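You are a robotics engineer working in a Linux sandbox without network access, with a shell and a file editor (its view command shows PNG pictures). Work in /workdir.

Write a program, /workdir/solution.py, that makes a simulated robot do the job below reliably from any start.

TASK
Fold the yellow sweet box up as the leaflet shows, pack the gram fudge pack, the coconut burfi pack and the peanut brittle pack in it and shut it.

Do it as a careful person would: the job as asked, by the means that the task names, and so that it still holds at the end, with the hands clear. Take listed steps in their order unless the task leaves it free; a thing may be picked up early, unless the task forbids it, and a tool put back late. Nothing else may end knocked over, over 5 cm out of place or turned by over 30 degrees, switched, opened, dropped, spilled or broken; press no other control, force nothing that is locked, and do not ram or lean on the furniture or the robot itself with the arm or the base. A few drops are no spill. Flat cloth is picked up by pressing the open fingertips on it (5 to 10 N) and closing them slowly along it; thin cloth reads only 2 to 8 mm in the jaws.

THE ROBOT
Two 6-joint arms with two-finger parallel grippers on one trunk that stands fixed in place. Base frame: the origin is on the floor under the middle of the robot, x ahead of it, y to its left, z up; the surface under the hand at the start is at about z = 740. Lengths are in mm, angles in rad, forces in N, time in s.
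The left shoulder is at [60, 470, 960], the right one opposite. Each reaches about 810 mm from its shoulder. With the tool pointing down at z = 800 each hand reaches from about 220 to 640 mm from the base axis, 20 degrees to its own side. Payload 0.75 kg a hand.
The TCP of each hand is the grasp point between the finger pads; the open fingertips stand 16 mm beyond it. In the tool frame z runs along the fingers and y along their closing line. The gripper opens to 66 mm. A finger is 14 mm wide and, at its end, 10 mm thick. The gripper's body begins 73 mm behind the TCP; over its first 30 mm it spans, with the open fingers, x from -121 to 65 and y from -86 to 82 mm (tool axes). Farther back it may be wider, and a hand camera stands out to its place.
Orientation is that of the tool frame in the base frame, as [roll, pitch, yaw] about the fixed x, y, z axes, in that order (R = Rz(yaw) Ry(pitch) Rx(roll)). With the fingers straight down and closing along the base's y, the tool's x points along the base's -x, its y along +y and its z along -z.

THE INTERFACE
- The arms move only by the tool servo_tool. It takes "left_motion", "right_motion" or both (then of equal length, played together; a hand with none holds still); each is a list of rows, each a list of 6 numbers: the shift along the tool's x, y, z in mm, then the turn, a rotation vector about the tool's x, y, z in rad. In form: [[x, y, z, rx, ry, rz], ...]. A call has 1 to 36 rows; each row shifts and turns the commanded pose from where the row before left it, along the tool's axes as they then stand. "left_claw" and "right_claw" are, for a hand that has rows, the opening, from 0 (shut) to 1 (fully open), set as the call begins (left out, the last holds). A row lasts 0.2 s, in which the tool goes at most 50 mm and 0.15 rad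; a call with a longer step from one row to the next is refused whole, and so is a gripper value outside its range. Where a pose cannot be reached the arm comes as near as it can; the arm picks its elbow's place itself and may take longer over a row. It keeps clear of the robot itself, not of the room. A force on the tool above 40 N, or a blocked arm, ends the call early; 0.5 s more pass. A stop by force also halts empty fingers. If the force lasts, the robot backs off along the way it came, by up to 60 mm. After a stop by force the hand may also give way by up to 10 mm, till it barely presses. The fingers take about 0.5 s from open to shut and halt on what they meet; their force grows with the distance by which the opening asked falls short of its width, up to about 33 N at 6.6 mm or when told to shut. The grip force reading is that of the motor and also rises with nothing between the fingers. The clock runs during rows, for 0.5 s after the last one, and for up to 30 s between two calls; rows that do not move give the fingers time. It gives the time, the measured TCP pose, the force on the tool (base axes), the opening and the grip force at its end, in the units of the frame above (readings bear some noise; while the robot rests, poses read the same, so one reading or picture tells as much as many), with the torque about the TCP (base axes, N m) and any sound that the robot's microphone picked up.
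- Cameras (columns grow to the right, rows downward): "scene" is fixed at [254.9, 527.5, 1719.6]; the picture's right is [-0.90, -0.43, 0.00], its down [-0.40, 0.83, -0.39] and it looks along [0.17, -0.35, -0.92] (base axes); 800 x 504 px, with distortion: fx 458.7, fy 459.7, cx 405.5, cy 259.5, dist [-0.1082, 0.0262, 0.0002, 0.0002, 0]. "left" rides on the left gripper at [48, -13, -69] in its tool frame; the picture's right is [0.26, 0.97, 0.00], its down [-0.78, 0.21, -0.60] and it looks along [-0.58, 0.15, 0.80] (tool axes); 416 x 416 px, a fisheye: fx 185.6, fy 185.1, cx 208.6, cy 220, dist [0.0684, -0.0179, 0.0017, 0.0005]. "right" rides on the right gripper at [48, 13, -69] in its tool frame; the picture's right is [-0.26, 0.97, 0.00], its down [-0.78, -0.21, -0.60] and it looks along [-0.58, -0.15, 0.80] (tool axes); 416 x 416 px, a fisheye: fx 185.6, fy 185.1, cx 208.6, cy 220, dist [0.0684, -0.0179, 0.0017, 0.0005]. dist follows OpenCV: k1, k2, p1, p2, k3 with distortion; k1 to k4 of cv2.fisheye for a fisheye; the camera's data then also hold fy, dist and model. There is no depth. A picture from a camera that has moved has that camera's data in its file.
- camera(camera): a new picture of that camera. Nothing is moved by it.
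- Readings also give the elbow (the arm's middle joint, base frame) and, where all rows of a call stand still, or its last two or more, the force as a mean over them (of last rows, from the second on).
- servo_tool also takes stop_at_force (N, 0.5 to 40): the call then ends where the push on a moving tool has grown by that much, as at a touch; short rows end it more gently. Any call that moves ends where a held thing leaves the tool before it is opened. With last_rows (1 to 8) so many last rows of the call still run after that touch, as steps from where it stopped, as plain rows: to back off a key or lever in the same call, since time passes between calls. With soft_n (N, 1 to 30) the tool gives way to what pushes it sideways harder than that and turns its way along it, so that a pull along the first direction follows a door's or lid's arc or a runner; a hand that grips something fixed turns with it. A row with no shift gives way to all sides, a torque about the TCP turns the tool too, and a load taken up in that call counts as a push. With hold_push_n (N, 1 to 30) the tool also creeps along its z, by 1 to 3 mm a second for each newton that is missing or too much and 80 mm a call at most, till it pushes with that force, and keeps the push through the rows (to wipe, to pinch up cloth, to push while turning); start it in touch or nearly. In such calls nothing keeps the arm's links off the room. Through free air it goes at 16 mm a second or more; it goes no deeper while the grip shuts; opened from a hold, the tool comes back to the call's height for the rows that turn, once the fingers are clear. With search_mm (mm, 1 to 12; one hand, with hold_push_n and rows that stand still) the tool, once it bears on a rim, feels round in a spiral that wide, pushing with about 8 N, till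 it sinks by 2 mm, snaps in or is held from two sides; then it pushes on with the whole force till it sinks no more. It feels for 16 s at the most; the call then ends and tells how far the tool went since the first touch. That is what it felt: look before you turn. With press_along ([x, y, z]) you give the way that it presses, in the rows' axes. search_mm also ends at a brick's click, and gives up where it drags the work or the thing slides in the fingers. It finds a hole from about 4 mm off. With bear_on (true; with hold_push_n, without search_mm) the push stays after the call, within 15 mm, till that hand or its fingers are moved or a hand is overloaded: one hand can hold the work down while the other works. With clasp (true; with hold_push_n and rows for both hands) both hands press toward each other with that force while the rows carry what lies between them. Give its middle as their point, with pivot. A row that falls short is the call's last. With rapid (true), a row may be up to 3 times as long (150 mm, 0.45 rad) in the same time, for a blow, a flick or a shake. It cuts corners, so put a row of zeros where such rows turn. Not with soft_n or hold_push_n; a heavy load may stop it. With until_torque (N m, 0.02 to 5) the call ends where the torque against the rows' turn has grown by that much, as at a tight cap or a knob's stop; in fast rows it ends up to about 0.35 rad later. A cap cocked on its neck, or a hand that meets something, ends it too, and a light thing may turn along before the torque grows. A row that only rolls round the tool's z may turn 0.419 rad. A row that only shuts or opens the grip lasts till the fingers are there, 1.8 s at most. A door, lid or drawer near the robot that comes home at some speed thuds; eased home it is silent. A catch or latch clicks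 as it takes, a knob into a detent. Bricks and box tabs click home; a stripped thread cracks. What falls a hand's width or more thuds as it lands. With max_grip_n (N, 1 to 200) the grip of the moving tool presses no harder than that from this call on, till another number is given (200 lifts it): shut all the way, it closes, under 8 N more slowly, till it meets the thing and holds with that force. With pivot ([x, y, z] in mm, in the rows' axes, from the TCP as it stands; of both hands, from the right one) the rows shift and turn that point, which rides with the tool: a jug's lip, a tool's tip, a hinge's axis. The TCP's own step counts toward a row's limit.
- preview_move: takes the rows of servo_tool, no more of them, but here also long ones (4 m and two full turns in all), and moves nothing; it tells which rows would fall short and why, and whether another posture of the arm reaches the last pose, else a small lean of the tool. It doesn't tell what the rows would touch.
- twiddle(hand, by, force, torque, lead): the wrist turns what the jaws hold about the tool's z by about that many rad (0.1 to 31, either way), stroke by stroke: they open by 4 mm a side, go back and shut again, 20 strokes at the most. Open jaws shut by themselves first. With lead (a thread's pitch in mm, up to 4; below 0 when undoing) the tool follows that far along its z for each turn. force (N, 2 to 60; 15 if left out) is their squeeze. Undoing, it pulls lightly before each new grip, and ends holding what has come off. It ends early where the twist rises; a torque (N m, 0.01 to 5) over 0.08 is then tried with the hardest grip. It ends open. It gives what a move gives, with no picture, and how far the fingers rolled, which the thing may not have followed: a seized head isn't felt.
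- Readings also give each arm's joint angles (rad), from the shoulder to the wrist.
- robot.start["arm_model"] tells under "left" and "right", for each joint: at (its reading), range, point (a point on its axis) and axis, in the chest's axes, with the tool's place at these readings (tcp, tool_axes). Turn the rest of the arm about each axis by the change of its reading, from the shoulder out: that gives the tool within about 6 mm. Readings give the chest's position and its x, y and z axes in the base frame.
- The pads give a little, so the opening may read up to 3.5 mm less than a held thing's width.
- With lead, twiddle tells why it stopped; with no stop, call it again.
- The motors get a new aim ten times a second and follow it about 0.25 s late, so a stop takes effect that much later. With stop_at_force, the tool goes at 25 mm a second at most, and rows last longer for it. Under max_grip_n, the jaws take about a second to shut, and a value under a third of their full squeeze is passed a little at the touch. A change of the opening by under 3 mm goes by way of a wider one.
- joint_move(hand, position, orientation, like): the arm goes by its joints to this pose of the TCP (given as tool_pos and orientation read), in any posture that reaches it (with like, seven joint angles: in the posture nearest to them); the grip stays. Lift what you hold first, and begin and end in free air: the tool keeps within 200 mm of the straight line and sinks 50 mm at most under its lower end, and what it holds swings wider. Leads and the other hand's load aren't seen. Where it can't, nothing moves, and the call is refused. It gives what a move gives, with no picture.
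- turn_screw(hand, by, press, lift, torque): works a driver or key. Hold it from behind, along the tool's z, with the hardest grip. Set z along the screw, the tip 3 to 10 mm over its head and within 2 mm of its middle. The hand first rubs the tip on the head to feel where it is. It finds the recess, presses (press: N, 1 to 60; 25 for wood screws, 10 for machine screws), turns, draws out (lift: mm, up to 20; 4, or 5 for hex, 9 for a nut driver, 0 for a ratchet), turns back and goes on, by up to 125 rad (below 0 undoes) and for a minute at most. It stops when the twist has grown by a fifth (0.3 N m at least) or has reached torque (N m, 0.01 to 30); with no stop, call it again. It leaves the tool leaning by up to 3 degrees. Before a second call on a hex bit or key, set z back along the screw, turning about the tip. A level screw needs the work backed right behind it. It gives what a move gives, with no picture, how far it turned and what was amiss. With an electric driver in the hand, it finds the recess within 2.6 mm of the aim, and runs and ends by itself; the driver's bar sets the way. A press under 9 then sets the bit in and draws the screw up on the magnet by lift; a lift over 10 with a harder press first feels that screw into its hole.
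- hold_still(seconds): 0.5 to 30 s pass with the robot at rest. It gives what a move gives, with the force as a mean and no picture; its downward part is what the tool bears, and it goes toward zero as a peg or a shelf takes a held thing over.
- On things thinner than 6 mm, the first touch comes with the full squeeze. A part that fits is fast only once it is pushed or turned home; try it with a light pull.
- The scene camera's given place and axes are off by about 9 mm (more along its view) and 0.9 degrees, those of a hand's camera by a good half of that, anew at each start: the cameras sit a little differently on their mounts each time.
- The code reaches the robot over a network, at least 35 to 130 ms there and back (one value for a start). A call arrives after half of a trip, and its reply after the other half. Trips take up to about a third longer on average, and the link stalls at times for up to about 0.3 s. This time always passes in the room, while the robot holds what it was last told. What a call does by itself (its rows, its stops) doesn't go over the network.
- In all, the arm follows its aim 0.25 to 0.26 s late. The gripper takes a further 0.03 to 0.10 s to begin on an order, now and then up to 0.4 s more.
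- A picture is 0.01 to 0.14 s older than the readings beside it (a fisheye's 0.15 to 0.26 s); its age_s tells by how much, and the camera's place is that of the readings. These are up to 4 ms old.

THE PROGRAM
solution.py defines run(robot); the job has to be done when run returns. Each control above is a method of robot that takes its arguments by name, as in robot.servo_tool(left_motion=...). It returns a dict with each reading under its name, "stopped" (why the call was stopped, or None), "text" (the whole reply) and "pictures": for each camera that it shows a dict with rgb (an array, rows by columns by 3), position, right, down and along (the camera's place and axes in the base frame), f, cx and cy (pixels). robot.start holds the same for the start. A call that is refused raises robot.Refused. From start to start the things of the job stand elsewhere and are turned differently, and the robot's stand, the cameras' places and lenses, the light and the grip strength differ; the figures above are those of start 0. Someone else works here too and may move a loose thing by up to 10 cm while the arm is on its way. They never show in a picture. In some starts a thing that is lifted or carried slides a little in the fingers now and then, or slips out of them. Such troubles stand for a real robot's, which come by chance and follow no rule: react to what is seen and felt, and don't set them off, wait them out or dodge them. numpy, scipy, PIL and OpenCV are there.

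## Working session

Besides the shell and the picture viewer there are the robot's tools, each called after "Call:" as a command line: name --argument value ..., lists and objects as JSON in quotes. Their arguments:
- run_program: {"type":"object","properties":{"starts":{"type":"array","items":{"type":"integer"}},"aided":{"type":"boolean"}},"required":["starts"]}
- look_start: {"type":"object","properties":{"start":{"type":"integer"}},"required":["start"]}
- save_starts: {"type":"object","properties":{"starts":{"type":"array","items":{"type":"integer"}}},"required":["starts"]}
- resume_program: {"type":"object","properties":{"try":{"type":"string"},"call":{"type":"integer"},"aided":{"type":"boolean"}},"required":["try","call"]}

Start 0 reads:
time: 0.0
left_tool_pos: [357.2, 331.0, 1034.6]
left_orientation: [3.138, -0.005, 3.14]
left_ft_force: [0.4, -0.2, -0.2]
left_moment: [0.06, 0.0, -0.01]
left_finger_gap: 66.2
left_grasp_force: 0.1
left_joint angles: [0.438, -0.094, 0.0, 1.766, 0.0, 1.478, 0.435]
left_elbow: [85.8, 455.9, 1261.9]
right_tool_pos: [287.1, -39.9, 1062.7]
right_orientation: [-3.13, -0.005, 3.142]
right_ft_force: [0.3, -0.5, -0.6]
right_moment: [0.03, -0.02, 0.04]
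right_finger_gap: 65.7
right_grasp_force: 0.2
right_joint angles: [1.086, 0.503, 0.0, 0.838, 0.0, 1.813, 1.084]
right_elbow: [152.3, -293.2, 1193.6]
chest position: [-0.0, -0.0, 960.0]
chest axes: [[1.0, 0.0, 0.0], [0.0, 1.0, 0.0], [0.0, 0.0, 1.0]]
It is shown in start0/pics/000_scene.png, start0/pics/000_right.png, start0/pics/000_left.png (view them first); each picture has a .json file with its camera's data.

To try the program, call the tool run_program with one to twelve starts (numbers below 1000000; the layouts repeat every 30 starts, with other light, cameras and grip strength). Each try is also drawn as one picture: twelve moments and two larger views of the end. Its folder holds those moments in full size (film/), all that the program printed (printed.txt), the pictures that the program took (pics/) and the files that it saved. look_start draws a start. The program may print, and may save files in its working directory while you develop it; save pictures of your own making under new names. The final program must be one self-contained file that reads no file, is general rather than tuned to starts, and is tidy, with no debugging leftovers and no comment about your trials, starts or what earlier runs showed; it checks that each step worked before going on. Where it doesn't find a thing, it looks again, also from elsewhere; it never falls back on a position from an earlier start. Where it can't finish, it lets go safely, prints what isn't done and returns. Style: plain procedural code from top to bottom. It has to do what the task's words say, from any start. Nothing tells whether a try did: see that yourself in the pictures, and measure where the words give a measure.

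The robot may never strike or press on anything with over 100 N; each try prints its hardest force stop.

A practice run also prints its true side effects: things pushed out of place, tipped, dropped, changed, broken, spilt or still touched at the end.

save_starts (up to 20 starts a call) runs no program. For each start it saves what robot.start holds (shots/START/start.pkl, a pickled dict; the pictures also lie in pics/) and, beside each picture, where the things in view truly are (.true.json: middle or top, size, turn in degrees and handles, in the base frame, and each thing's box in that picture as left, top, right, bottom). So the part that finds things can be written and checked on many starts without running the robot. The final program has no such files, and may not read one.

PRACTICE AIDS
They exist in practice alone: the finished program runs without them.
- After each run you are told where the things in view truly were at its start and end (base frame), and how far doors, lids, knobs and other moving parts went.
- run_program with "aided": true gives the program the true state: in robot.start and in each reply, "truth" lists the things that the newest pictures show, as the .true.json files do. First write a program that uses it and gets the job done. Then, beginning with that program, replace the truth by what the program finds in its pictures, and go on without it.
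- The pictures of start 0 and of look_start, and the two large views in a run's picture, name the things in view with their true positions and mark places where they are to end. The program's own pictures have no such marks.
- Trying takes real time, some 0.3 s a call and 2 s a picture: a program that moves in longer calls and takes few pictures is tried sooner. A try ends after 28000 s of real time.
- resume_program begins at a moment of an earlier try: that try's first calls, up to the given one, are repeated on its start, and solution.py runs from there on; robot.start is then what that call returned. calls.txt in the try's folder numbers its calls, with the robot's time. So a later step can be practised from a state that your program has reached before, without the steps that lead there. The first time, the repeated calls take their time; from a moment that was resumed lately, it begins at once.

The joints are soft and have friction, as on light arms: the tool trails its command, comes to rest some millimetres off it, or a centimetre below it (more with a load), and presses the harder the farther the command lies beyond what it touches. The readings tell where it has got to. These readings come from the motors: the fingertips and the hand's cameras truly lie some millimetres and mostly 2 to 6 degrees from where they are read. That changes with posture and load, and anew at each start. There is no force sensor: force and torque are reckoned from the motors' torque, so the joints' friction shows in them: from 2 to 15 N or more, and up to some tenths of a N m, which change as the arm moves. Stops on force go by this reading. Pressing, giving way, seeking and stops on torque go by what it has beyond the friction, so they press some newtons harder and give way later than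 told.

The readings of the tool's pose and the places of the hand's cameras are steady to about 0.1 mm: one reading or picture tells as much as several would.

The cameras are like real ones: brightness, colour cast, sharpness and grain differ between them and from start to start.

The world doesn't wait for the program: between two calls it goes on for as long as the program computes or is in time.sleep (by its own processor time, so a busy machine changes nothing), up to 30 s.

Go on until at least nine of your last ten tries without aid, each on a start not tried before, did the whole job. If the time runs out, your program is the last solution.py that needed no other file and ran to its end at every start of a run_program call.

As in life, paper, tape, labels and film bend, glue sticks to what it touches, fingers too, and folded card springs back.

```bash
cd /workdir; ls -laR . | head -50; cat start0/pics/*.json; nproc; free -g; python3 -c "import sys; print(sys.version)"; pip list 2>/dev/null
```

```text
.:
total 16
drwxr-xr-x  4 agent agent 4096 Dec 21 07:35 .
drwxr-xr-x 22 root  root  4096 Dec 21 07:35 ..
drwxr-xr-x  2 agent agent 4096 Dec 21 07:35 pics
drwxr-xr-x  3 agent agent 4096 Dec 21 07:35 start0

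./pics:
total 8
drwxr-xr-x 2 agent agent 4096 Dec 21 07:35 .
drwxr-xr-x 4 agent agent 4096 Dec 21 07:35 ..

./start0:
total 12
drwxr-xr-x 3 agent agent 4096 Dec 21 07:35 .
drwxr-xr-x 4 agent agent 4096 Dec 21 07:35 ..
drwxr-xr-x 2 agent agent 4096 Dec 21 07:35 pics

./start0/pics:
total 984
drwxr-xr-x 2 agent agent   4096 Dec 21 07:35 .
drwxr-xr-x 3 agent agent   4096 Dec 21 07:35 ..
-rw-r--r-- 1 agent agent    271 Jan  1  1970 000_left.json
-rw-r--r-- 1 agent agent 243971 Jan  1  1970 000_left.png
-rw-r--r-- 1 agent agent    273 Jan  1  1970 000_right.json
-rw-r--r-- 1 agent agent 226263 Jan  1  1970 000_right.png
-rw-r--r-- 1 agent agent    272 Jan  1  1970 000_scene.json
-rw-r--r-- 1 agent agent 510407 Jan  1  1970 000_scene.png
{"position": [309.8, 318.4, 1103.8], "right": [-0.254, 0.9672, 0.0039], "down": [0.7797, 0.2024, 0.5925], "along": [0.5723, 0.1536, -0.8055], "f": 185.6, "cx": 208.6, "cy": 220.0, "fy": 185.1, "dist": [0.0684, -0.0179, 0.0017, 0.0005], "model": "fisheye", "age_s": 0.216}{"position": [240.4, -25.6, 1132.6], "right": [0.2556, 0.9667, -0.0141], "down": [0.7794, -0.1974, 0.5945], "along": [0.5719, -0.1629, -0.804], "f": 185.6, "cx": 208.6, "cy": 220.0, "fy": 185.1, "dist": [0.0684, -0.0179, 0.0017, 0.0005], "model": "fisheye", "age_s": 0.185}{"position": [254.9, 527.5, 1719.6], "right": [-0.9004, -0.435, 0.0], "down": [-0.4005, 0.829, -0.3904], "along": [0.1698, -0.3516, -0.9206], "f": 458.7, "cx": 405.5, "cy": 259.5, "fy": 459.7, "dist": [-0.1082, 0.0262, 0.0002, 0.0002, 0], "model": "radial", "age_s": 0.04}2
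               total        used        free      shared  buff/cache   available
Mem:               3           0           3           0           0           3
Swap:              0           0           0
3.13.15 (main, Aug  5 2026, 12:25:43) [GCC 15.3.0]
```

View /workdir/start0/pics/000_scene.png

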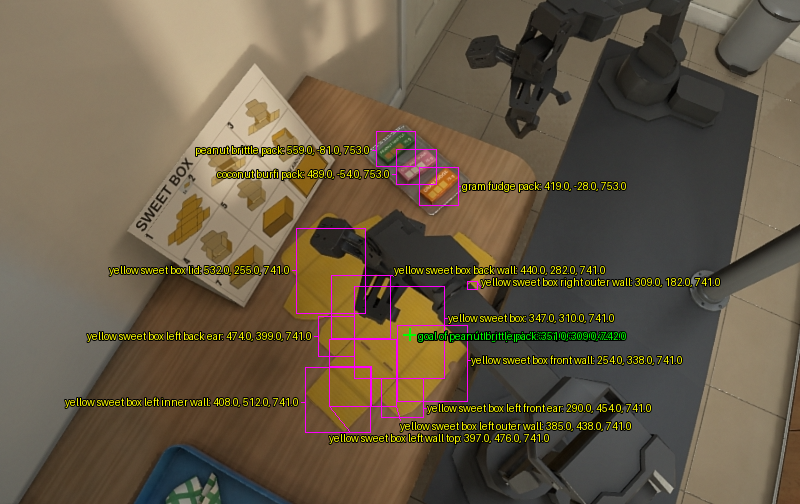

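View /workdir/start0/pics/000_right.png

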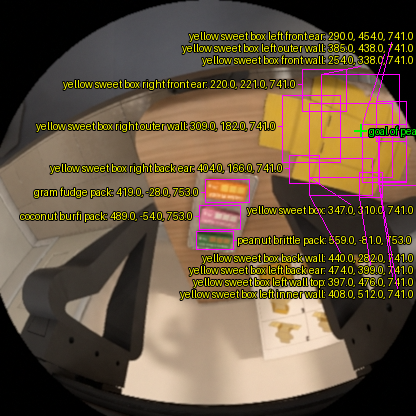

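View /workdir/start0/pics/000_left.png

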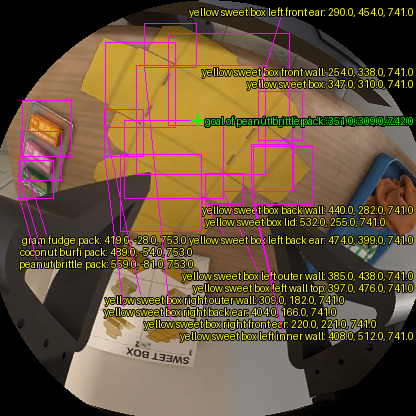

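Call:
save_starts --starts '[0,1,2,3,4,5,6,7,8,9,10,11,12,13,14,15,16,17,18,19]'

```text
shots/0: start.pkl, pics/000_scene.true.json, pics/000_right.true.json, pics/000_left.true.json
shots/1: start.pkl, pics/000_scene.true.json, pics/000_right.true.json, pics/000_left.true.json
shots/2: start.pkl, pics/000_scene.true.json, pics/000_right.true.json, pics/000_left.true.json
shots/3: start.pkl, pics/000_scene.true.json, pics/000_right.true.json, pics/000_left.true.json
shots/4: start.pkl, pics/000_scene.true.json, pics/000_right.true.json, pics/000_left.true.json
shots/5: start.pkl, pics/000_scene.true.json, pics/000_right.true.json, pics/000_left.true.json
shots/6: start.pkl, pics/000_scene.true.json, pics/000_right.true.json, pics/000_left.true.json
shots/7: start.pkl, pics/000_scene.true.json, pics/000_right.true.json, pics/000_left.true.json
shots/8: start.pkl, pics/000_scene.true.json, pics/000_right.true.json, pics/000_left.true.json
shots/9: start.pkl, pics/000_scene.true.json, pics/000_right.true.json, pics/000_left.true.json
shots/10: start.pkl, pics/000_scene.true.json, pics/000_right.true.json, pics/000_left.true.json
shots/11: start.pkl, pics/000_scene.true.json, pics/000_right.true.json, pics/000_left.true.json
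shots/12: start.pkl, pics/000_scene.true.json, pics/000_right.true.json, pics/000_left.true.json
shots/13: start.pkl, pics/000_scene.true.json, pics/000_right.true.json, pics/000_left.true.json
shots/14: start.pkl, pics/000_scene.true.json, pics/000_right.true.json, pics/000_left.true.json
shots/15: start.pkl, pics/000_scene.true.json, pics/000_right.true.json, pics/000_left.true.json
shots/16: start.pkl, pics/000_scene.true.json, pics/000_right.true.json, pics/000_left.true.json
shots/17: start.pkl, pics/000_scene.true.json, pics/000_right.true.json, pics/000_left.true.json
shots/18: start.pkl, pics/000_scene.true.json, pics/000_right.true.json, pics/000_left.true.json
shots/19: start.pkl, pics/000_scene.true.json, pics/000_right.true.json, pics/000_left.true.json
```

```bash
cd /workdir; ls shots shots/0 shots/0/pics; cat shots/0/pics/*scene*.true.json; python3 -c "
import cv2, numpy, scipy, PIL; print(cv2.__version__, numpy.__version__, scipy.__version__, PIL.__version__)
import pickle
d=pickle.load(open('shots/0/start.pkl','rb'))
for k,v in d.items():
    if k!='pictures': print(k, v)
print({k:{kk:(vv if kk!='rgb' else vv.shape) for kk,vv in v.items()} for k,v in d['pictures'].items()})
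"; python3 -c "import matplotlib" ; python3 -c "import mujoco"; which gcc
```

```text
shots:
0
1
10
11
12
13
14
15
16
17
18
19
2
3
4
5
6
7
8
9

shots/0:
pics
start.pkl

shots/0/pics:
000_left.json
000_left.png
000_left.true.json
000_right.json
000_right.png
000_right.true.json
000_scene.json
000_scene.png
000_scene.true.json
{"time_s": 0.0, "things": [{"name": "yellow sweet box", "centre": [347.0, 310.0, 741.0], "size": [194.0, 122.0, 2.0], "yaw": -107.0, "tilt": 0, "foot_top_z": [740.0, 742.0], "box": [354, 286, 444, 378]}, {"name": "gram fudge pack", "centre": [419.0, -28.0, 753.0], "size": [95.0, 42.0, 18.0], "yaw": -109.0, "tilt": 0, "foot_top_z": [744.0, 762.0], "box": [419, 167, 458, 205]}, {"name": "yellow sweet box inside", "top": [351.0, 309.0, 742.0], "size": [152.0, 96.0], "yaw": -107.0}, {"name": "coconut burfi pack", "centre": [489.0, -54.0, 753.0], "size": [95.0, 42.0, 18.0], "yaw": -114.0, "tilt": 0, "foot_top_z": [744.0, 762.0], "box": [396, 149, 436, 184]}, {"name": "peanut brittle pack", "centre": [559.0, -81.0, 753.0], "size": [95.0, 42.0, 18.0], "yaw": -110.0, "tilt": 0, "foot_top_z": [744.0, 762.0], "box": [376, 131, 415, 166]}, {"name": "yellow sweet box back wall", "centre": [440.0, 282.0, 741.0], "moves": "turns", "axis": [-0.29, -0.96, 0.0], "pivot": [406.0, 293.0, 741.0], "now": -0.0, "shut_open": [90.0, 0.0], "box": [331, 275, 390, 338]}, {"name": "yellow sweet box front wall", "centre": [254.0, 338.0, 741.0], "moves": "turns", "axis": [0.29, 0.96, 0.0], "pivot": [288.0, 328.0, 741.0], "now": 0.0, "shut_open": [90.0, 0.0], "box": [397, 325, 467, 401]}, {"name": "yellow sweet box left outer wall", "centre": [385.0, 438.0, 741.0], "moves": "turns", "axis": [0.96, -0.29, 0.0], "pivot": [375.0, 403.0, 741.0], "now": -0.0, "shut_open": [90.0, 0.0],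 "box": [329, 339, 396, 406]}, {"name": "yellow sweet box left back ear", "centre": [474.0, 399.0, 741.0], "handles": [[476.0, 421.0, 741.0]], "moves": "turns", "axis": [0.96, -0.29, 0.0], "pivot": [468.0, 372.0, 741.0], "now": 0.0, "shut_open": [90.0, 0.0], "box": [318, 316, 354, 356]}, {"name": "yellow sweet box left front ear", "centre": [290.0, 454.0, 741.0], "handles": [[300.0, 474.0, 741.0]], "moves": "turns", "axis": [0.96, -0.29, 0.0], "pivot": [280.0, 429.0, 741.0], "now": -0.0, "shut_open": [90.0, 0.0], "box": [381, 378, 423, 417]}, {"name": "yellow sweet box left wall top", "centre": [397.0, 476.0, 741.0], "moves": "turns", "axis": [0.96, -0.29, 0.0], "pivot": [396.0, 473.0, 741.0], "now": 0.0, "shut_open": [90.0, 0.0], "box": [329, 366, 371, 406]}, {"name": "yellow sweet box right outer wall", "centre": [309.0, 182.0, 741.0], "moves": "turns", "axis": [-0.96, 0.29, 0.0], "pivot": [319.0, 217.0, 741.0], "now": 0.0, "shut_open": [90.0, 0.0], "box": [467, 281, 477, 289]}, {"name": "yellow sweet box right back ear", "centre": [404.0, 166.0, 741.0], "handles": [[394.0, 146.0, 741.0]], "moves": "turns", "axis": [-0.96, 0.29, 0.0], "pivot": [414.0, 192.0, 741.0], "now": 0.0, "shut_open": [90.0, 0.0]}, {"name": "yellow sweet box right front ear", "centre": [220.0, 221.0, 741.0], "handles": [[217.0, 199.0, 741.0]], "moves": "turns", "axis": [-0.96, 0.29, 0.0], "pivot": [226.0, 248.0, 741.0], "now": -0.0, "shut_open": [90.0, 0.0]}, {"name": "yellow sweet box left inner wall", "centre": [408.0, 512.0, 741.0], "handles": [[416.0, 539.0, 741.0]], "moves": "turns", "axis": [0.96, -0.29, 0.0], "pivot": [397.0, 478.0, 741.0], "now": 0.0, "shut_open": [90.0, 0.0], "box": [305, 367, 370, 432]}, {"name": "yellow sweet box lid", "centre": [532.0, 255.0, 741.0], "moves": "turns",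 "axis": [-0.29, -0.96, 0.0], "pivot": [475.0, 272.0, 741.0], "now": -0.0, "shut_open": [90.0, 0.0], "box": [296, 228, 365, 313]}]}4.12.0 2.3.5 1.16.1 12.3.0
stopped None
text time: 0.0
left_tool_pos: [357.2, 331.0, 1034.6]
left_orientation: [3.138, -0.005, 3.14]
left_ft_force: [0.4, -0.2, -0.2]
left_moment: [0.06, 0.0, -0.01]
left_finger_gap: 66.2
left_grasp_force: 0.1
left_joint angles: [0.438, -0.094, 0.0, 1.766, 0.0, 1.478, 0.435]
left_elbow: [85.8, 455.9, 1261.9]
right_tool_pos: [287.1, -39.9, 1062.7]
right_orientation: [-3.13, -0.005, 3.142]
right_ft_force: [0.3, -0.5, -0.6]
right_moment: [0.03, -0.02, 0.04]
right_finger_gap: 65.7
right_grasp_force: 0.2
right_joint angles: [1.086, 0.503, 0.0, 0.838, 0.0, 1.813, 1.084]
right_elbow: [152.3, -293.2, 1193.6]
chest position: [-0.0, -0.0, 960.0]
chest axes: [[1.0, 0.0, 0.0], [0.0, 1.0, 0.0], [0.0, 0.0, 1.0]]
time 0.0
left_tool_pos [357.2, 331.0, 1034.6]
left_orientation [3.138, -0.005, 3.14]
left_ft_force [0.4, -0.2, -0.2]
left_moment [0.06, 0.0, -0.01]
left_finger_gap 66.2
left_grasp_force 0.1
left_joint angles [0.438, -0.094, 0.0, 1.766, 0.0, 1.478, 0.435]
left_elbow [85.8, 455.9, 1261.9]
right_tool_pos [287.1, -39.9, 1062.7]
right_orientation [-3.13, -0.005, 3.142]
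right_ft_force [0.3, -0.5, -0.6]
right_moment [0.03, -0.02, 0.04]
right_finger_gap 65.7
right_grasp_force 0.2
right_joint angles [1.086, 0.503, 0.0, 0.838, 0.0, 1.813, 1.084]
right_elbow [152.3, -293.2, 1193.6]
chest position [-0.0, -0.0, 960.0]
chest axes [[1.0, 0.0, 0.0], [0.0, 1.0, 0.0], [0.0, 0.0, 1.0]]
arm_model {'left': {'at': [0.43755, -0.09512, 0.0, 1.76575, -0.00035, 1.47829, 0.43494], 'range': [[-3.05433, 3.05433], [-1.81514, 1.22173], [0.0, 0.0], [0.03491, 3.10669], [-3.05433, 3.05433], [-1.8326, 2.19911], [-3.05433, 3.05433]], 'point': [[60.0, 470.0, -48.0], [60.0, 470.0, 0.0], [60.0, 470.0, 0.0], [87.9, 456.9, 304.3], [268.1, 372.6, 284.4], [358.3, 330.4, 274.4], [357.6, 330.8, 169.7]], 'axis': [[0.0, 0.0, -1.0], [0.4238, 0.9058, 0.0], [0.0, 0.0, 0.0], [0.4238, 0.9058, 0.0], [-0.9013, 0.4217, 0.0996], [0.4238, 0.9058, 0.0003], [0.0065, -0.0033, 1.0]], 'slides': [False, False, False, False, False, False, False], 'tcp': [357.1, 331.1, 74.7], 'tool_axes': [[-1.0, 0.0019, 0.0057], [0.002, 1.0, 0.0033], [-0.0057, 0.0033, -1.0]]}, 'right': {'at': [1.08525, 0.50318, 0.0, 0.83811, 0.00035, 1.81427, 1.0842], 'range': [[-3.05433, 3.05433], [-1.81514, 1.22173], [0.0, 0.0], [0.03491, 3.10669], [-3.05433, 3.05433], [-1.8326, 2.19911], [-3.05433, 3.05433]], 'point': [[60.0, -470.0, -48.1], [60.0, -470.0, 0.0], [60.0, -470.0, 0.0], [151.9, -295.9, 234.1], [242.8, -123.7, 279.6], [288.2, -37.6, 302.3], [287.5, -38.8, 197.6]], 'axis': [[0.0, 0.0, 1.0], [-0.8844, 0.4668, 0.0], [0.0, 0.0, 0.0], [-0.8844, 0.4668, 0.0], [0.4545, 0.8612, 0.2275], [-0.8844, 0.4667, 0.0003], [-0.0068, -0.0122, -0.9999]], 'slides': [False, False, False, False, False, False, False], 'tcp': [287.0, -40.0, 102.6], 'tool_axes': [[-1.0, -0.0002, 0.006], [-0.0003, 0.9999, -0.0122], [-0.006, -0.0122, -0.9999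]]}}
{'scene': {'position': array([ 254.9,  527.5, 1719.6]), 'right': array([-0.9004, -0.435 ,  0.    ]), 'down': array([-0.4005,  0.829 , -0.3904]), 'along': array([ 0.1698, -0.3516, -0.9206]), 'f': 458.7, 'cx': 405.5, 'cy': 259.5, 'fy': 459.7, 'dist': array([-0.1082,  0.0262,  0.0002,  0.0002,  0.    ]), 'model': 'radial', 'age_s': 0.04, 'rgb': (504, 800, 3)}, 'right': {'position': array([ 240.4,  -25.6, 1132.6]), 'right': array([ 0.2556,  0.9667, -0.0141]), 'down': array([ 0.7794, -0.1974,  0.5945]), 'along': array([ 0.5719, -0.1629, -0.804 ]), 'f': 185.6, 'cx': 208.6, 'cy': 220.0, 'fy': 185.1, 'dist': array([ 0.0684, -0.0179,  0.0017,  0.0005]), 'model': 'fisheye', 'age_s': 0.185, 'rgb': (416, 416, 3)}, 'left': {'position': array([ 309.8,  318.4, 1103.8]), 'right': array([-0.254 ,  0.9672,  0.0039]), 'down': array([0.7797, 0.2024, 0.5925]), 'along': array([ 0.5723,  0.1536, -0.8055]), 'f': 185.6, 'cx': 208.6, 'cy': 220.0, 'fy': 185.1, 'dist': array([ 0.0684, -0.0179,  0.0017,  0.0005]), 'model': 'fisheye', 'age_s': 0.216, 'rgb': (416, 416, 3)}}Traceback (most recent call last):
  File "<string>", line 1, in <module>
    import matplotlib
ModuleNotFoundError: No module named 'matplotlib'
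which: no gcc in (/usr/local/sbin:/usr/local/bin:/usr/sbin:/usr/bin:/sbin:/bin)
```

```bash
cd /workdir; mkdir -p tmp; python3 -c "
import cv2, numpy as np, pickle
ims=[pickle.load(open(f'shots/{i}/start.pkl','rb'))['pictures']['scene']['rgb'] for i in range(20)]
def grid(l,c):
    return np.vstack([np.hstack(l[i:i+c]) for i in range(0,len(l),c)])
cv2.imwrite('tmp/g0.png',grid(ims[:6],2)[:,:,::-1])
cv2.imwrite('tmp/g1.png',grid(ims[6:12],2)[:,:,::-1])
cv2.imwrite('tmp/g2.png',grid(ims[12:18],2)[:,:,::-1])
cv2.imwrite('tmp/leaf.png',cv2.resize(ims[0][50:320,110:350,::-1],None,fx=4,fy=4,interpolation=cv2.INTER_CUBIC))
"
```

```text
(no output)
```

View /workdir/tmp/g0.png

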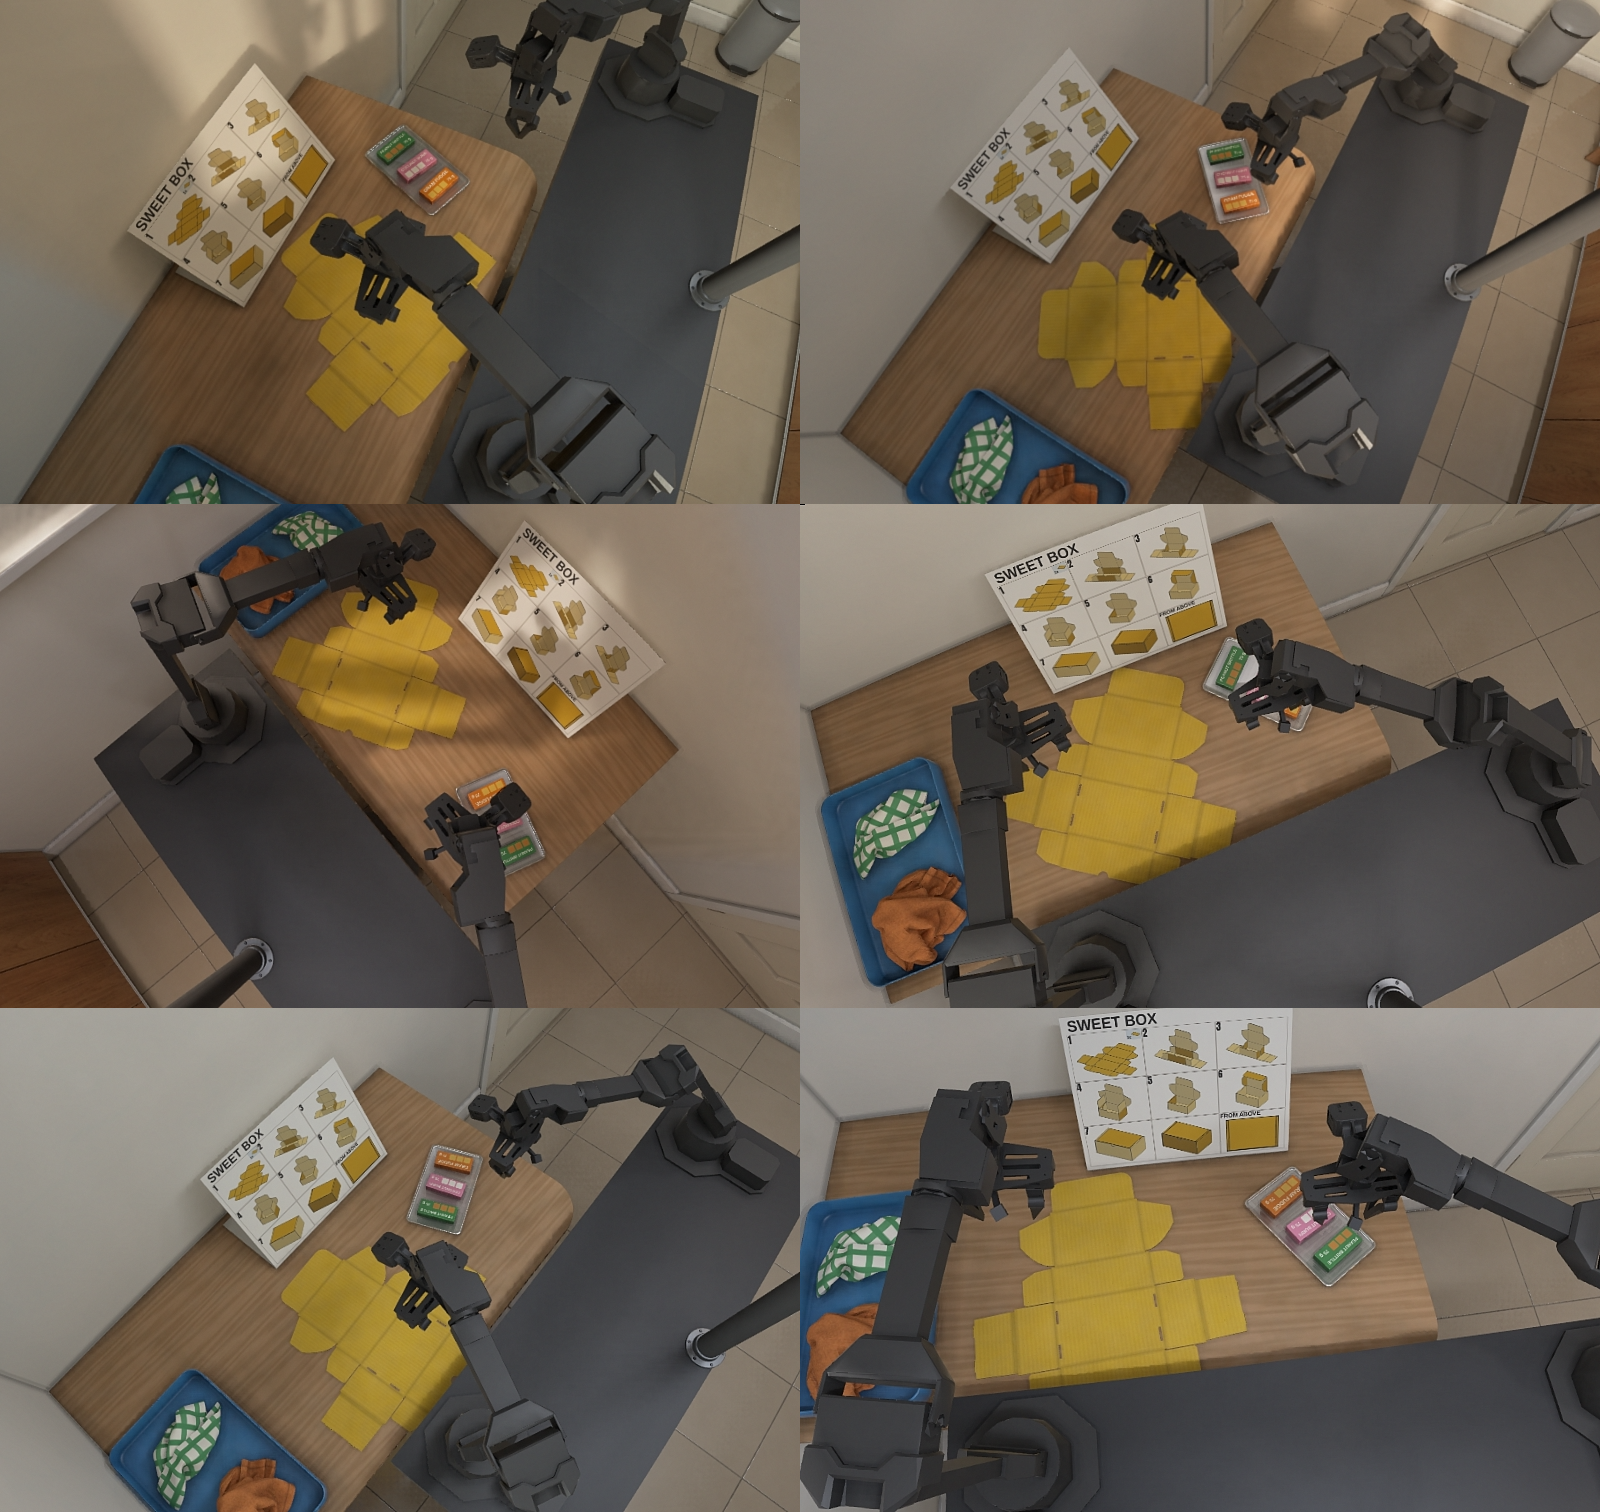

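View /workdir/tmp/leaf.png

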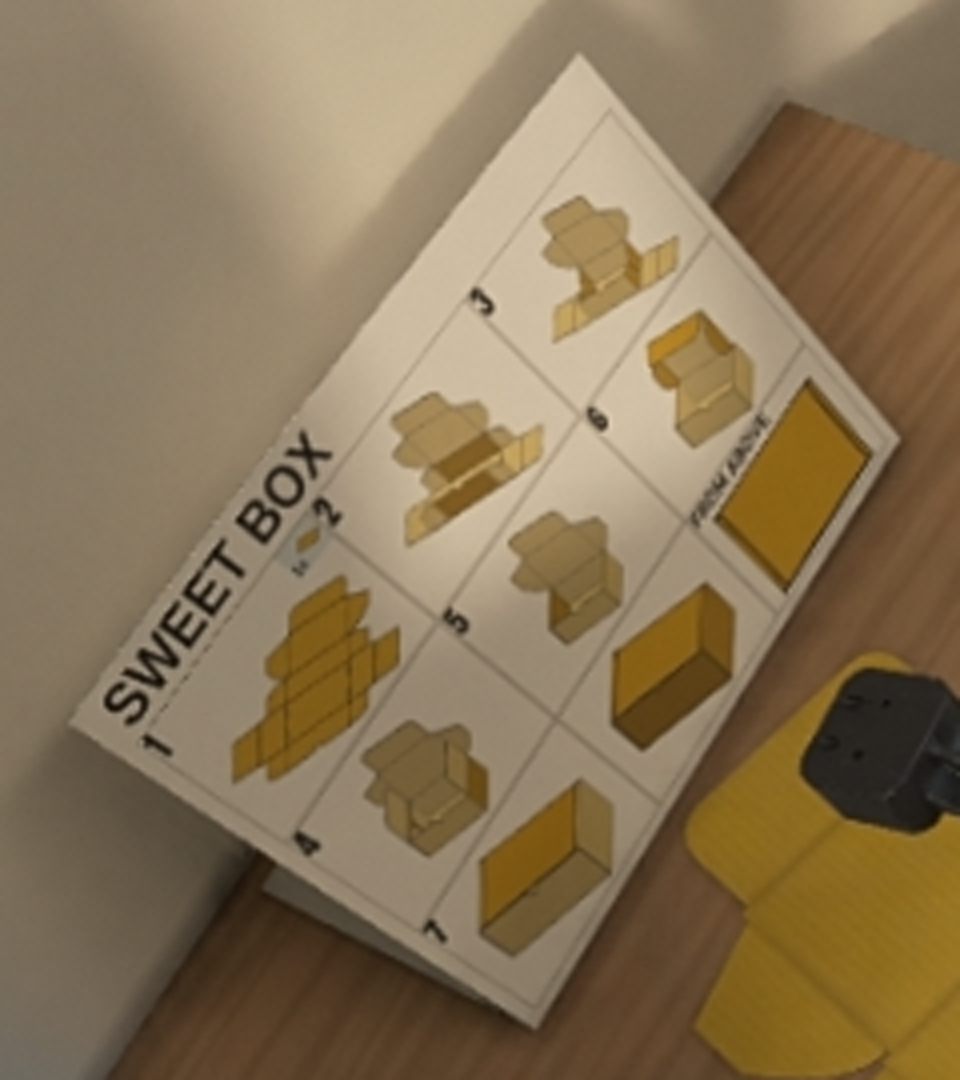

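Call:
save_starts --starts '[20,21,22,23,24,25,26,27,28,29]'

```text
shots/20: start.pkl, pics/000_scene.true.json, pics/000_right.true.json, pics/000_left.true.json
shots/21: start.pkl, pics/000_scene.true.json, pics/000_right.true.json, pics/000_left.true.json
shots/22: start.pkl, pics/000_scene.true.json, pics/000_right.true.json, pics/000_left.true.json
shots/23: start.pkl, pics/000_scene.true.json, pics/000_right.true.json, pics/000_left.true.json
shots/24: start.pkl, pics/000_scene.true.json, pics/000_right.true.json, pics/000_left.true.json
shots/25: start.pkl, pics/000_scene.true.json, pics/000_right.true.json, pics/000_left.true.json
shots/26: start.pkl, pics/000_scene.true.json, pics/000_right.true.json, pics/000_left.true.json
shots/27: start.pkl, pics/000_scene.true.json, pics/000_right.true.json, pics/000_left.true.json
shots/28: start.pkl, pics/000_scene.true.json, pics/000_right.true.json, pics/000_left.true.json
shots/29: start.pkl, pics/000_scene.true.json, pics/000_right.true.json, pics/000_left.true.json
```

```bash
cd /workdir; cat > tmp/geo.py <<'E'
import json, numpy as np, pickle, glob
from collections import defaultdict
allp=defaultdict(list)
for i in range(30):
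    th={}
    for c in ['scene','left','right']:
        for t in json.load(open(f'shots/{i}/pics/000_{c}.true.json'))['things']:
            th[t['name']]=t
    b=th['yellow sweet box']
    c=np.array(b['centre'])
    s=pickle.load(open(f'shots/{i}/start.pkl','rb'))
    print(i,b['centre'],b['size'],b['yaw'],[ (th[n]['centre'][:3],th[n]['yaw']) for n in th if 'pack' in n], s['pictures']['scene']['position'], s['arm_model']['left']['point'][1],s['chest position'])
    a=np.radians(b['yaw'])
    R=np.array([[np.cos(a),np.sin(a),0],[-np.sin(a),np.cos(a),0],[0,0,1]])
    for n,t in th.items():
        if 'pivot' in t:
            allp[n].append(np.r_[R@(np.array(t['centre'])-c),R@(np.array(t['pivot'])-c),R@np.array(t['axis']),R@(np.array(t['handles'][0])-c) if 'handles' in t else [0,0,0], t['now'],t['shut_open']])
        elif 'box' not in n and 'pack' not in n: print('   ',t)
np.set_printoptions(precision=1,suppress=True,linewidth=200)
for n,v in allp.items():
    print(n,len(v),np.mean(v,0),np.std(v,0).max())
E
python3 tmp/geo.py
```

```text
0 [347.0, 310.0, 741.0] [194.0, 122.0, 2.0] -107.0 [([419.0, -28.0, 753.0], -109.0), ([489.0, -54.0, 753.0], -114.0), ([559.0, -81.0, 753.0], -110.0)] [ 254.9  527.5 1719.6] [60.0, 470.0, 0.0] [-0.0, -0.0, 960.0]
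1 [346.0, 372.0, 741.0] [194.0, 122.0, 2.0] -59.0 [([346.0, 28.0, 753.0], -136.0), ([397.0, -27.0, 753.0], -141.0), ([447.0, -83.0, 753.0], -137.0)] [ 178.2  530.7 1743.3] [60.0, 470.0, 0.0] [-0.0, 0.1, 960.2]
    {'name': 'small steel tray', 'centre': [397.0, -27.0, 744.0], 'size': [140.0, 240.0, 8.0], 'yaw': -138.0, 'tilt': 0, 'foot_top_z': [740.0, 748.0], 'box': [151, 120, 267, 245]}
2 [386.0, 340.0, 741.0] [194.0, 122.0, 2.0] -61.0 [([434.0, -62.0, 753.0], 165.0), ([412.0, -134.0, 753.0], 160.0), ([389.0, -206.0, 753.0], 164.0)] [ 229.6    5.9 1808.1] [60.0, 470.0, 0.0] [0.2, -0.1, 960.0]
    {'name': 'small steel tray', 'centre': [412.0, -134.0, 744.0], 'size': [140.0, 240.0, 8.0], 'yaw': 163.0, 'tilt': 0, 'foot_top_z': [740.0, 748.0], 'box': [136, 169, 251, 226]}
3 [331.0, 346.0, 741.0] [194.0, 122.0, 2.0] -124.0 [([415.0, -107.0, 753.0], -46.0), ([471.0, -57.0, 753.0], -51.0), ([527.0, -7.0, 753.0], -47.0)] [ 184.3  205.3 1748.8] [60.0, 470.0, 0.0] [0.0, -0.0, 959.8]
    {'name': 'small steel tray', 'centre': [471.0, -57.0, 744.0], 'size': [140.0, 240.0, 8.0], 'yaw': -48.0, 'tilt': 0, 'foot_top_z': [740.0, 748.0], 'box': [125, 140, 266, 253]}
4 [316.0, 381.0, 741.0] [194.0, 122.0, 2.0] -87.0 [([529.0, -73.0, 753.0], 24.0), ([501.0, -3.0, 753.0], 19.0), ([473.0, 67.0, 753.0], 23.0)] [  74.3  643.9 2058.3] [60.0, 470.0, 0.0] [-0.2, 0.0, 960.2]
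    {'name': 'small steel tray', 'centre': [501.0, -3.0, 744.0], 'size': [140.0, 240.0, 8.0], 'yaw': 22.0, 'tilt': 0, 'foot_top_z': [740.0, 748.0], 'box': [168, 139, 289, 239]}
5 [298.0, 354.0, 741.0] [194.0, 122.0, 2.0] -86.0 [([520.0, -9.0, 753.0], 126.0), ([458.0, -51.0, 753.0], 121.0), ([395.0, -92.0, 753.0], 125.0)] [  -5.   231.4 1712. ] [60.0, 470.0, 0.0] [0.1, 0.1, 960.2]
    {'name': 'small steel tray', 'centre': [458.0, -51.0, 744.0], 'size': [140.0, 240.0, 8.0], 'yaw': 124.0, 'tilt': 0, 'foot_top_z': [740.0, 748.0], 'box': [147, 110, 274, 233]}
6 [422.0, 254.0, 741.0] [194.0, 122.0, 2.0] -50.0 [([482.0, -92.0, 753.0], -95.0), ([557.0, -101.0, 753.0], -100.0), ([631.0, -110.0, 753.0], -96.0)] [ 163.1 -272.  1924.7] [60.0, 470.0, 0.0] [-0.0, -0.2, 959.8]
7 [414.0, 261.0, 741.0] [194.0, 122.0, 2.0] -80.0 [([511.0, -73.0, 753.0], 157.0), ([479.0, -141.0, 753.0], 152.0), ([447.0, -208.0, 753.0], 156.0)] [ 351.1  400.7 1753.2] [60.0, 470.0, 0.0] [0.1, 0.1, 959.9]
    {'name': 'small steel tray', 'centre': [479.0, -141.0, 744.0], 'size': [140.0, 240.0, 8.0], 'yaw': 155.0, 'tilt': 0, 'foot_top_z': [740.0, 748.0], 'box': [152, 131, 299, 221]}
8 [369.0, 272.0, 741.0] [194.0, 122.0, 2.0] -95.0 [([483.0, -215.0, 753.0], 44.0), ([433.0, -160.0, 753.0], 39.0), ([382.0, -104.0, 753.0], 43.0)] [ 314.3  182.7 1787.7] [60.0, 470.0, 0.0] [0.1, -0.1, 960.1]
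    {'name': 'small steel tray', 'centre': [433.0, -160.0, 744.0], 'size': [140.0, 240.0, 8.0], 'yaw': 42.0, 'tilt': 0, 'foot_top_z': [740.0, 748.0], 'box': [126, 107, 240, 227]}
9 [351.0, 272.0, 741.0] [194.0, 122.0, 2.0] -110.0 [([468.0, -126.0, 753.0], 95.0), ([393.0, -130.0, 753.0], 90.0), ([318.0, -134.0, 753.0], 94.0)] [ 183.3  355.8 1754.8] [60.0, 470.0, 0.0] [-0.0, 0.0, 960.1]
    {'name': 'small steel tray', 'centre': [393.0, -130.0, 744.0], 'size': [140.0, 240.0, 8.0], 'yaw': 93.0, 'tilt': 0, 'foot_top_z': [740.0, 748.0], 'box': [146, 95, 246, 218]}
10 [264.0, 292.0, 741.0] [194.0, 122.0, 2.0] -77.0 [([501.0, 97.0, 753.0], 174.0), ([490.0, 23.0, 753.0], 169.0), ([479.0, -51.0, 753.0], 173.0)] [ 201.4  189.7 1749.7] [60.0, 470.0, 0.0] [-0.1, -0.0, 960.1]
    {'name': 'small steel tray', 'centre': [490.0, 23.0, 744.0], 'size': [140.0, 240.0, 8.0], 'yaw': 172.0, 'tilt': 0, 'foot_top_z': [740.0, 748.0], 'box': [198, 179, 284, 236]}
11 [307.0, 236.0, 741.0] [194.0, 122.0, 2.0] -101.0 [([560.0, -67.0, 753.0], 75.0), ([489.0, -45.0, 753.0], 70.0), ([417.0, -23.0, 753.0], 74.0)] [ 283.9  429.5 1723.4] [60.0, 470.0, 0.0] [0.1, 0.0, 960.0]
    {'name': 'small steel tray', 'centre': [489.0, -45.0, 744.0], 'size': [140.0, 240.0, 8.0], 'yaw': 73.0, 'tilt': 0, 'foot_top_z': [740.0, 748.0], 'box': [204, 132, 300, 248]}
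12 [332.0, 341.0, 741.0] [194.0, 122.0, 2.0] -93.0 [([470.0, -55.0, 753.0], 95.0), ([396.0, -59.0, 753.0], 90.0), ([321.0, -63.0, 753.0], 94.0)] [  70.4  180.1 1736.6] [60.0, 470.0, 0.0] [-0.0, 0.0, 960.0]
    {'name': 'small steel tray', 'centre': [396.0, -59.0, 744.0], 'size': [140.0, 240.0, 8.0], 'yaw': 93.0, 'tilt': 0, 'foot_top_z': [740.0, 748.0], 'box': [138, 81, 264, 228]}
13 [346.0, 309.0, 741.0] [194.0, 122.0, 2.0] -99.0 [([476.0, 49.0, 753.0], -146.0), ([516.0, -14.0, 753.0], -151.0), ([556.0, -78.0, 753.0], -147.0)] [ 182.6  445.5 1734.4] [60.0, 470.0, 0.0] [0.1, 0.1, 960.0]
14 [442.0, 289.0, 741.0] [194.0, 122.0, 2.0] -58.0 [([587.0, -238.0, 753.0], 24.0), ([558.0, -168.0, 753.0], 19.0), ([530.0, -99.0, 753.0], 23.0)] [  -2.9  -16.8 2280.8] [60.0, 470.0, 0.0] [0.2, 0.1, 960.3]
15 [308.0, 333.0, 741.0] [194.0, 122.0, 2.0] -87.0 [([476.0, -79.0, 753.0], 107.0), ([404.0, -99.0, 753.0], 102.0), ([331.0, -119.0, 753.0], 106.0)] [ 274.   -88.9 1741.8] [60.0, 470.0, 0.0] [0.0, 0.0, 959.8]
16 [414.0, 272.0, 741.0] [194.0, 122.0, 2.0] -85.0 [([582.0, -118.0, 753.0], 118.0), ([514.0, -151.0, 753.0], 113.0), ([447.0, -184.0, 753.0], 117.0)] [ 369.7  372.7 1758.4] [60.0, 470.0, 0.0] [-0.0, 0.0, 960.1]
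    {'name': 'small steel tray', 'centre': [514.0, -151.0, 744.0], 'size': [140.0, 240.0, 8.0], 'yaw': 116.0, 'tilt': 0, 'foot_top_z': [740.0, 748.0], 'box': [132, 150, 252, 256]}
17 [259.0, 339.0, 741.0] [194.0, 122.0, 2.0] -78.0 [([484.0, -121.0, 753.0], 28.0), ([451.0, -54.0, 753.0], 23.0), ([419.0, 14.0, 753.0], 27.0)] [ 160.    10.3 1777.9] [60.0, 470.0, 0.0] [-0.2, 0.1, 960.0]
    {'name': 'small steel tray', 'centre': [451.0, -54.0, 744.0], 'size': [140.0, 240.0, 8.0], 'yaw': 26.0, 'tilt': 0, 'foot_top_z': [740.0, 748.0], 'box': [122, 122, 258, 240]}
18 [458.0, 289.0, 741.0] [194.0, 122.0, 2.0] -57.0 [([507.0, -71.0, 753.0], -113.0), ([575.0, -103.0, 753.0], -118.0), ([643.0, -135.0, 753.0], -114.0)] [ 116.4 -863.1 1549. ] [60.0, 470.0, 0.0] [0.1, -0.1, 960.0]
19 [357.0, 259.0, 741.0] [194.0, 122.0, 2.0] -105.0 [([562.0, -88.0, 753.0], -159.0), ([586.0, -159.0, 753.0], -164.0), ([609.0, -231.0, 753.0], -160.0)] [ 274.2 -175.2 1777. ] [60.0, 470.0, 0.0] [-0.0, -0.0, 960.2]
20 [363.0, 257.0, 741.0] [194.0, 122.0, 2.0] -59.0 [([353.0, -69.0, 753.0], 178.0), ([348.0, -144.0, 753.0], 173.0), ([343.0, -219.0, 753.0], 177.0)] [ 260.4   15.1 1806.9] [60.0, 470.0, 0.0] [-0.0, -0.1, 959.9]
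    {'name': 'small steel tray', 'centre': [348.0, -144.0, 744.0], 'size': [140.0, 240.0, 8.0], 'yaw': 176.0, 'tilt': 0, 'foot_top_z': [740.0, 748.0], 'box': [101, 87, 251, 193]}
21 [284.0, 322.0, 741.0] [194.0, 122.0, 2.0] -106.0 [([403.0, -14.0, 753.0], -102.0), ([476.0, -33.0, 753.0], -107.0), ([549.0, -52.0, 753.0], -103.0)] [ 176.1   36.6 1765.2] [60.0, 470.0, 0.0] [0.0, -0.0, 960.1]
22 [371.0, 321.0, 741.0] [194.0, 122.0, 2.0] -97.0 [([410.0, -129.0, 753.0], -52.0), ([470.0, -85.0, 753.0], -57.0), ([530.0, -40.0, 753.0], -53.0)] [ 300.4  -59.4 1737. ] [60.0, 470.0, 0.0] [-0.1, -0.1, 960.1]
23 [380.0, 285.0, 741.0] [194.0, 122.0, 2.0] -69.0 [([552.0, -61.0, 753.0], -152.0), ([586.0, -128.0, 753.0], -157.0), ([619.0, -195.0, 753.0], -153.0)] [   7.6  101.3 2312. ] [60.0, 470.0, 0.0] [0.1, 0.1, 960.1]
24 [341.0, 386.0, 741.0] [194.0, 122.0, 2.0] -81.0 [([450.0, 11.0, 753.0], 173.0), ([437.0, -63.0, 753.0], 168.0), ([425.0, -137.0, 753.0], 172.0)] [  99.    57.7 1748.1] [60.0, 470.0, 0.0] [0.1, -0.0, 960.0]
    {'name': 'small steel tray', 'centre': [437.0, -63.0, 744.0], 'size': [140.0, 240.0, 8.0], 'yaw': 171.0, 'tilt': 0, 'foot_top_z': [740.0, 748.0], 'box': [128, 136, 277, 210]}
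25 [369.0, 338.0, 741.0] [194.0, 122.0, 2.0] -116.0 [([553.0, -5.0, 753.0], 93.0), ([478.0, -7.0, 753.0], 88.0), ([403.0, -8.0, 753.0], 92.0)] [ 262.3  165.8 1728.8] [60.0, 470.0, 0.0] [0.0, -0.0, 960.2]
    {'name': 'small steel tray', 'centre': [478.0, -7.0, 744.0], 'size': [140.0, 240.0, 8.0], 'yaw': 91.0, 'tilt': 0, 'foot_top_z': [740.0, 748.0], 'box': [187, 155, 273, 256]}
26 [346.0, 380.0, 741.0] [194.0, 122.0, 2.0] -78.0 [([457.0, -81.0, 753.0], -59.0), ([523.0, -45.0, 753.0], -64.0), ([589.0, -9.0, 753.0], -60.0)] [ 250.4  531.3 1750.2] [60.0, 470.0, 0.0] [-0.1, 0.0, 960.1]
    {'name': 'small steel tray', 'centre': [523.0, -45.0, 744.0], 'size': [140.0, 240.0, 8.0], 'yaw': -61.0, 'tilt': 0, 'foot_top_z': [740.0, 748.0], 'box': [154, 152, 273, 257]}
27 [432.0, 380.0, 741.0] [194.0, 122.0, 2.0] -68.0 [([571.0, -96.0, 753.0], 74.0), ([499.0, -72.0, 753.0], 69.0), ([428.0, -49.0, 753.0], 73.0)] [  75.8 -737.  1645.2] [60.0, 470.0, 0.0] [0.1, 0.0, 960.1]
28 [342.0, 204.0, 741.0] [194.0, 122.0, 2.0] -71.0 [([558.0, -57.0, 753.0], 117.0), ([489.0, -88.0, 753.0], 112.0), ([421.0, -119.0, 753.0], 116.0)] [  24.  -135.1 2015.7] [60.0, 470.0, 0.0] [0.0, -0.1, 960.1]
    {'name': 'small steel tray', 'centre': [489.0, -88.0, 744.0], 'size': [140.0, 240.0, 8.0], 'yaw': 115.0, 'tilt': 0, 'foot_top_z': [740.0, 748.0], 'box': [139, 132, 261, 247]}
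29 [401.0, 309.0, 741.0] [194.0, 122.0, 2.0] -76.0 [([587.0, -8.0, 753.0], 128.0), ([527.0, -52.0, 753.0], 123.0), ([466.0, -96.0, 753.0], 127.0)] [ 349.7  115.4 1776. ] [60.0, 470.0, 0.0] [-0.1, 0.2, 960.1]
    {'name': 'small steel tray', 'centre': [527.0, -52.0, 744.0], 'size': [140.0, 240.0, 8.0], 'yaw': 126.0, 'tilt': 0, 'foot_top_z': [740.0, 748.0], 'box': [177, 150, 287, 250]}
yellow sweet box back wall 30 [-0.2 97.7  0.  -0.  61.3  0.   1.   0.   0.   0.   0.   0.   0.  90.   0. ] 0.5523422337126689
yellow sweet box front wall 27 [  0.2 -97.1   0.    0.1 -61.1   0.   -1.   -0.    0.    0.    0.    0.    0.   90.    0. ] 0.6639558260435964
yellow sweet box left outer wall 29 [-133.6   -0.2    0.   -97.    -0.     0.    -0.     1.     0.     0.     0.     0.     0.    90.     0. ] 0.7956242944617153
yellow sweet box left back ear 26 [-121.8   96.     0.   -94.2   98.1    0.     0.     1.     0.  -143.5   92.     0.     0.    90.     0. ] 1.0123077995119893
yellow sweet box left front ear 19 [-121.6  -96.1    0.   -94.   -98.1    0.    -0.     1.     0.  -143.3  -92.3    0.     0.    90.     0. ] 0.9553140305242503
yellow sweet box left wall top 20 [-172.6    0.     0.  -169.5    0.     0.     0.     1.     0.     0.     0.     0.     0.    90.     0. ] 1.040125696595347
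yellow sweet box right outer wall 24 [133.5   0.3   0.   97.1   0.    0.    0.   -1.    0.    0.    0.    0.    0.   90.    0. ] 0.5456360875796104
yellow sweet box right back ear 25 [121.7  96.3   0.   94.   98.3   0.    0.   -1.    0.  143.4  92.4   0.    0.   90.    0. ] 0.7230292546857733
yellow sweet box right front ear 18 [121.8 -95.9   0.   94.4 -98.    0.    0.   -1.    0.  143.7 -91.9   0.    0.   90.    0. ] 0.8205956968250433
yellow sweet box left inner wall 11 [-211.1    0.5    0.  -175.2    0.2    0.     0.     1.     0.  -239.2    0.5    0.     0.    90.     0. ] 1.5484245405584913
yellow sweet box lid 16 [ -0.3 193.7   0.   -0.3 133.8   0.    1.    0.    0.    0.    0.    0.    0.   90.    0. ] 1.0165303677423942
yellow sweet box right wall top 23 [172.5   0.4   0.  169.5   0.3   0.    0.   -1.    0.    0.    0.    0.    0.   90.    0. ] 0.8688352322776798
yellow sweet box right inner wall 24 [211.1   0.2   0.  175.4   0.2   0.   -0.   -1.    0.  239.2   0.3   0.    0.   90.    0. ] 1.1128477658508726
yellow sweet box right lid wing 7 [114.9 194.2   0.   87.4 192.4   0.   -0.   -1.    0.  143.5 206.    0.    0.   90.    0. ] 1.3910459362635816
yellow sweet box left lid wing 12 [-114.9  194.2    0.   -87.6  192.3    0.     0.     1.     0.  -143.4  206.     0.     0.    90.     0. ] 1.2480058339415518
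```

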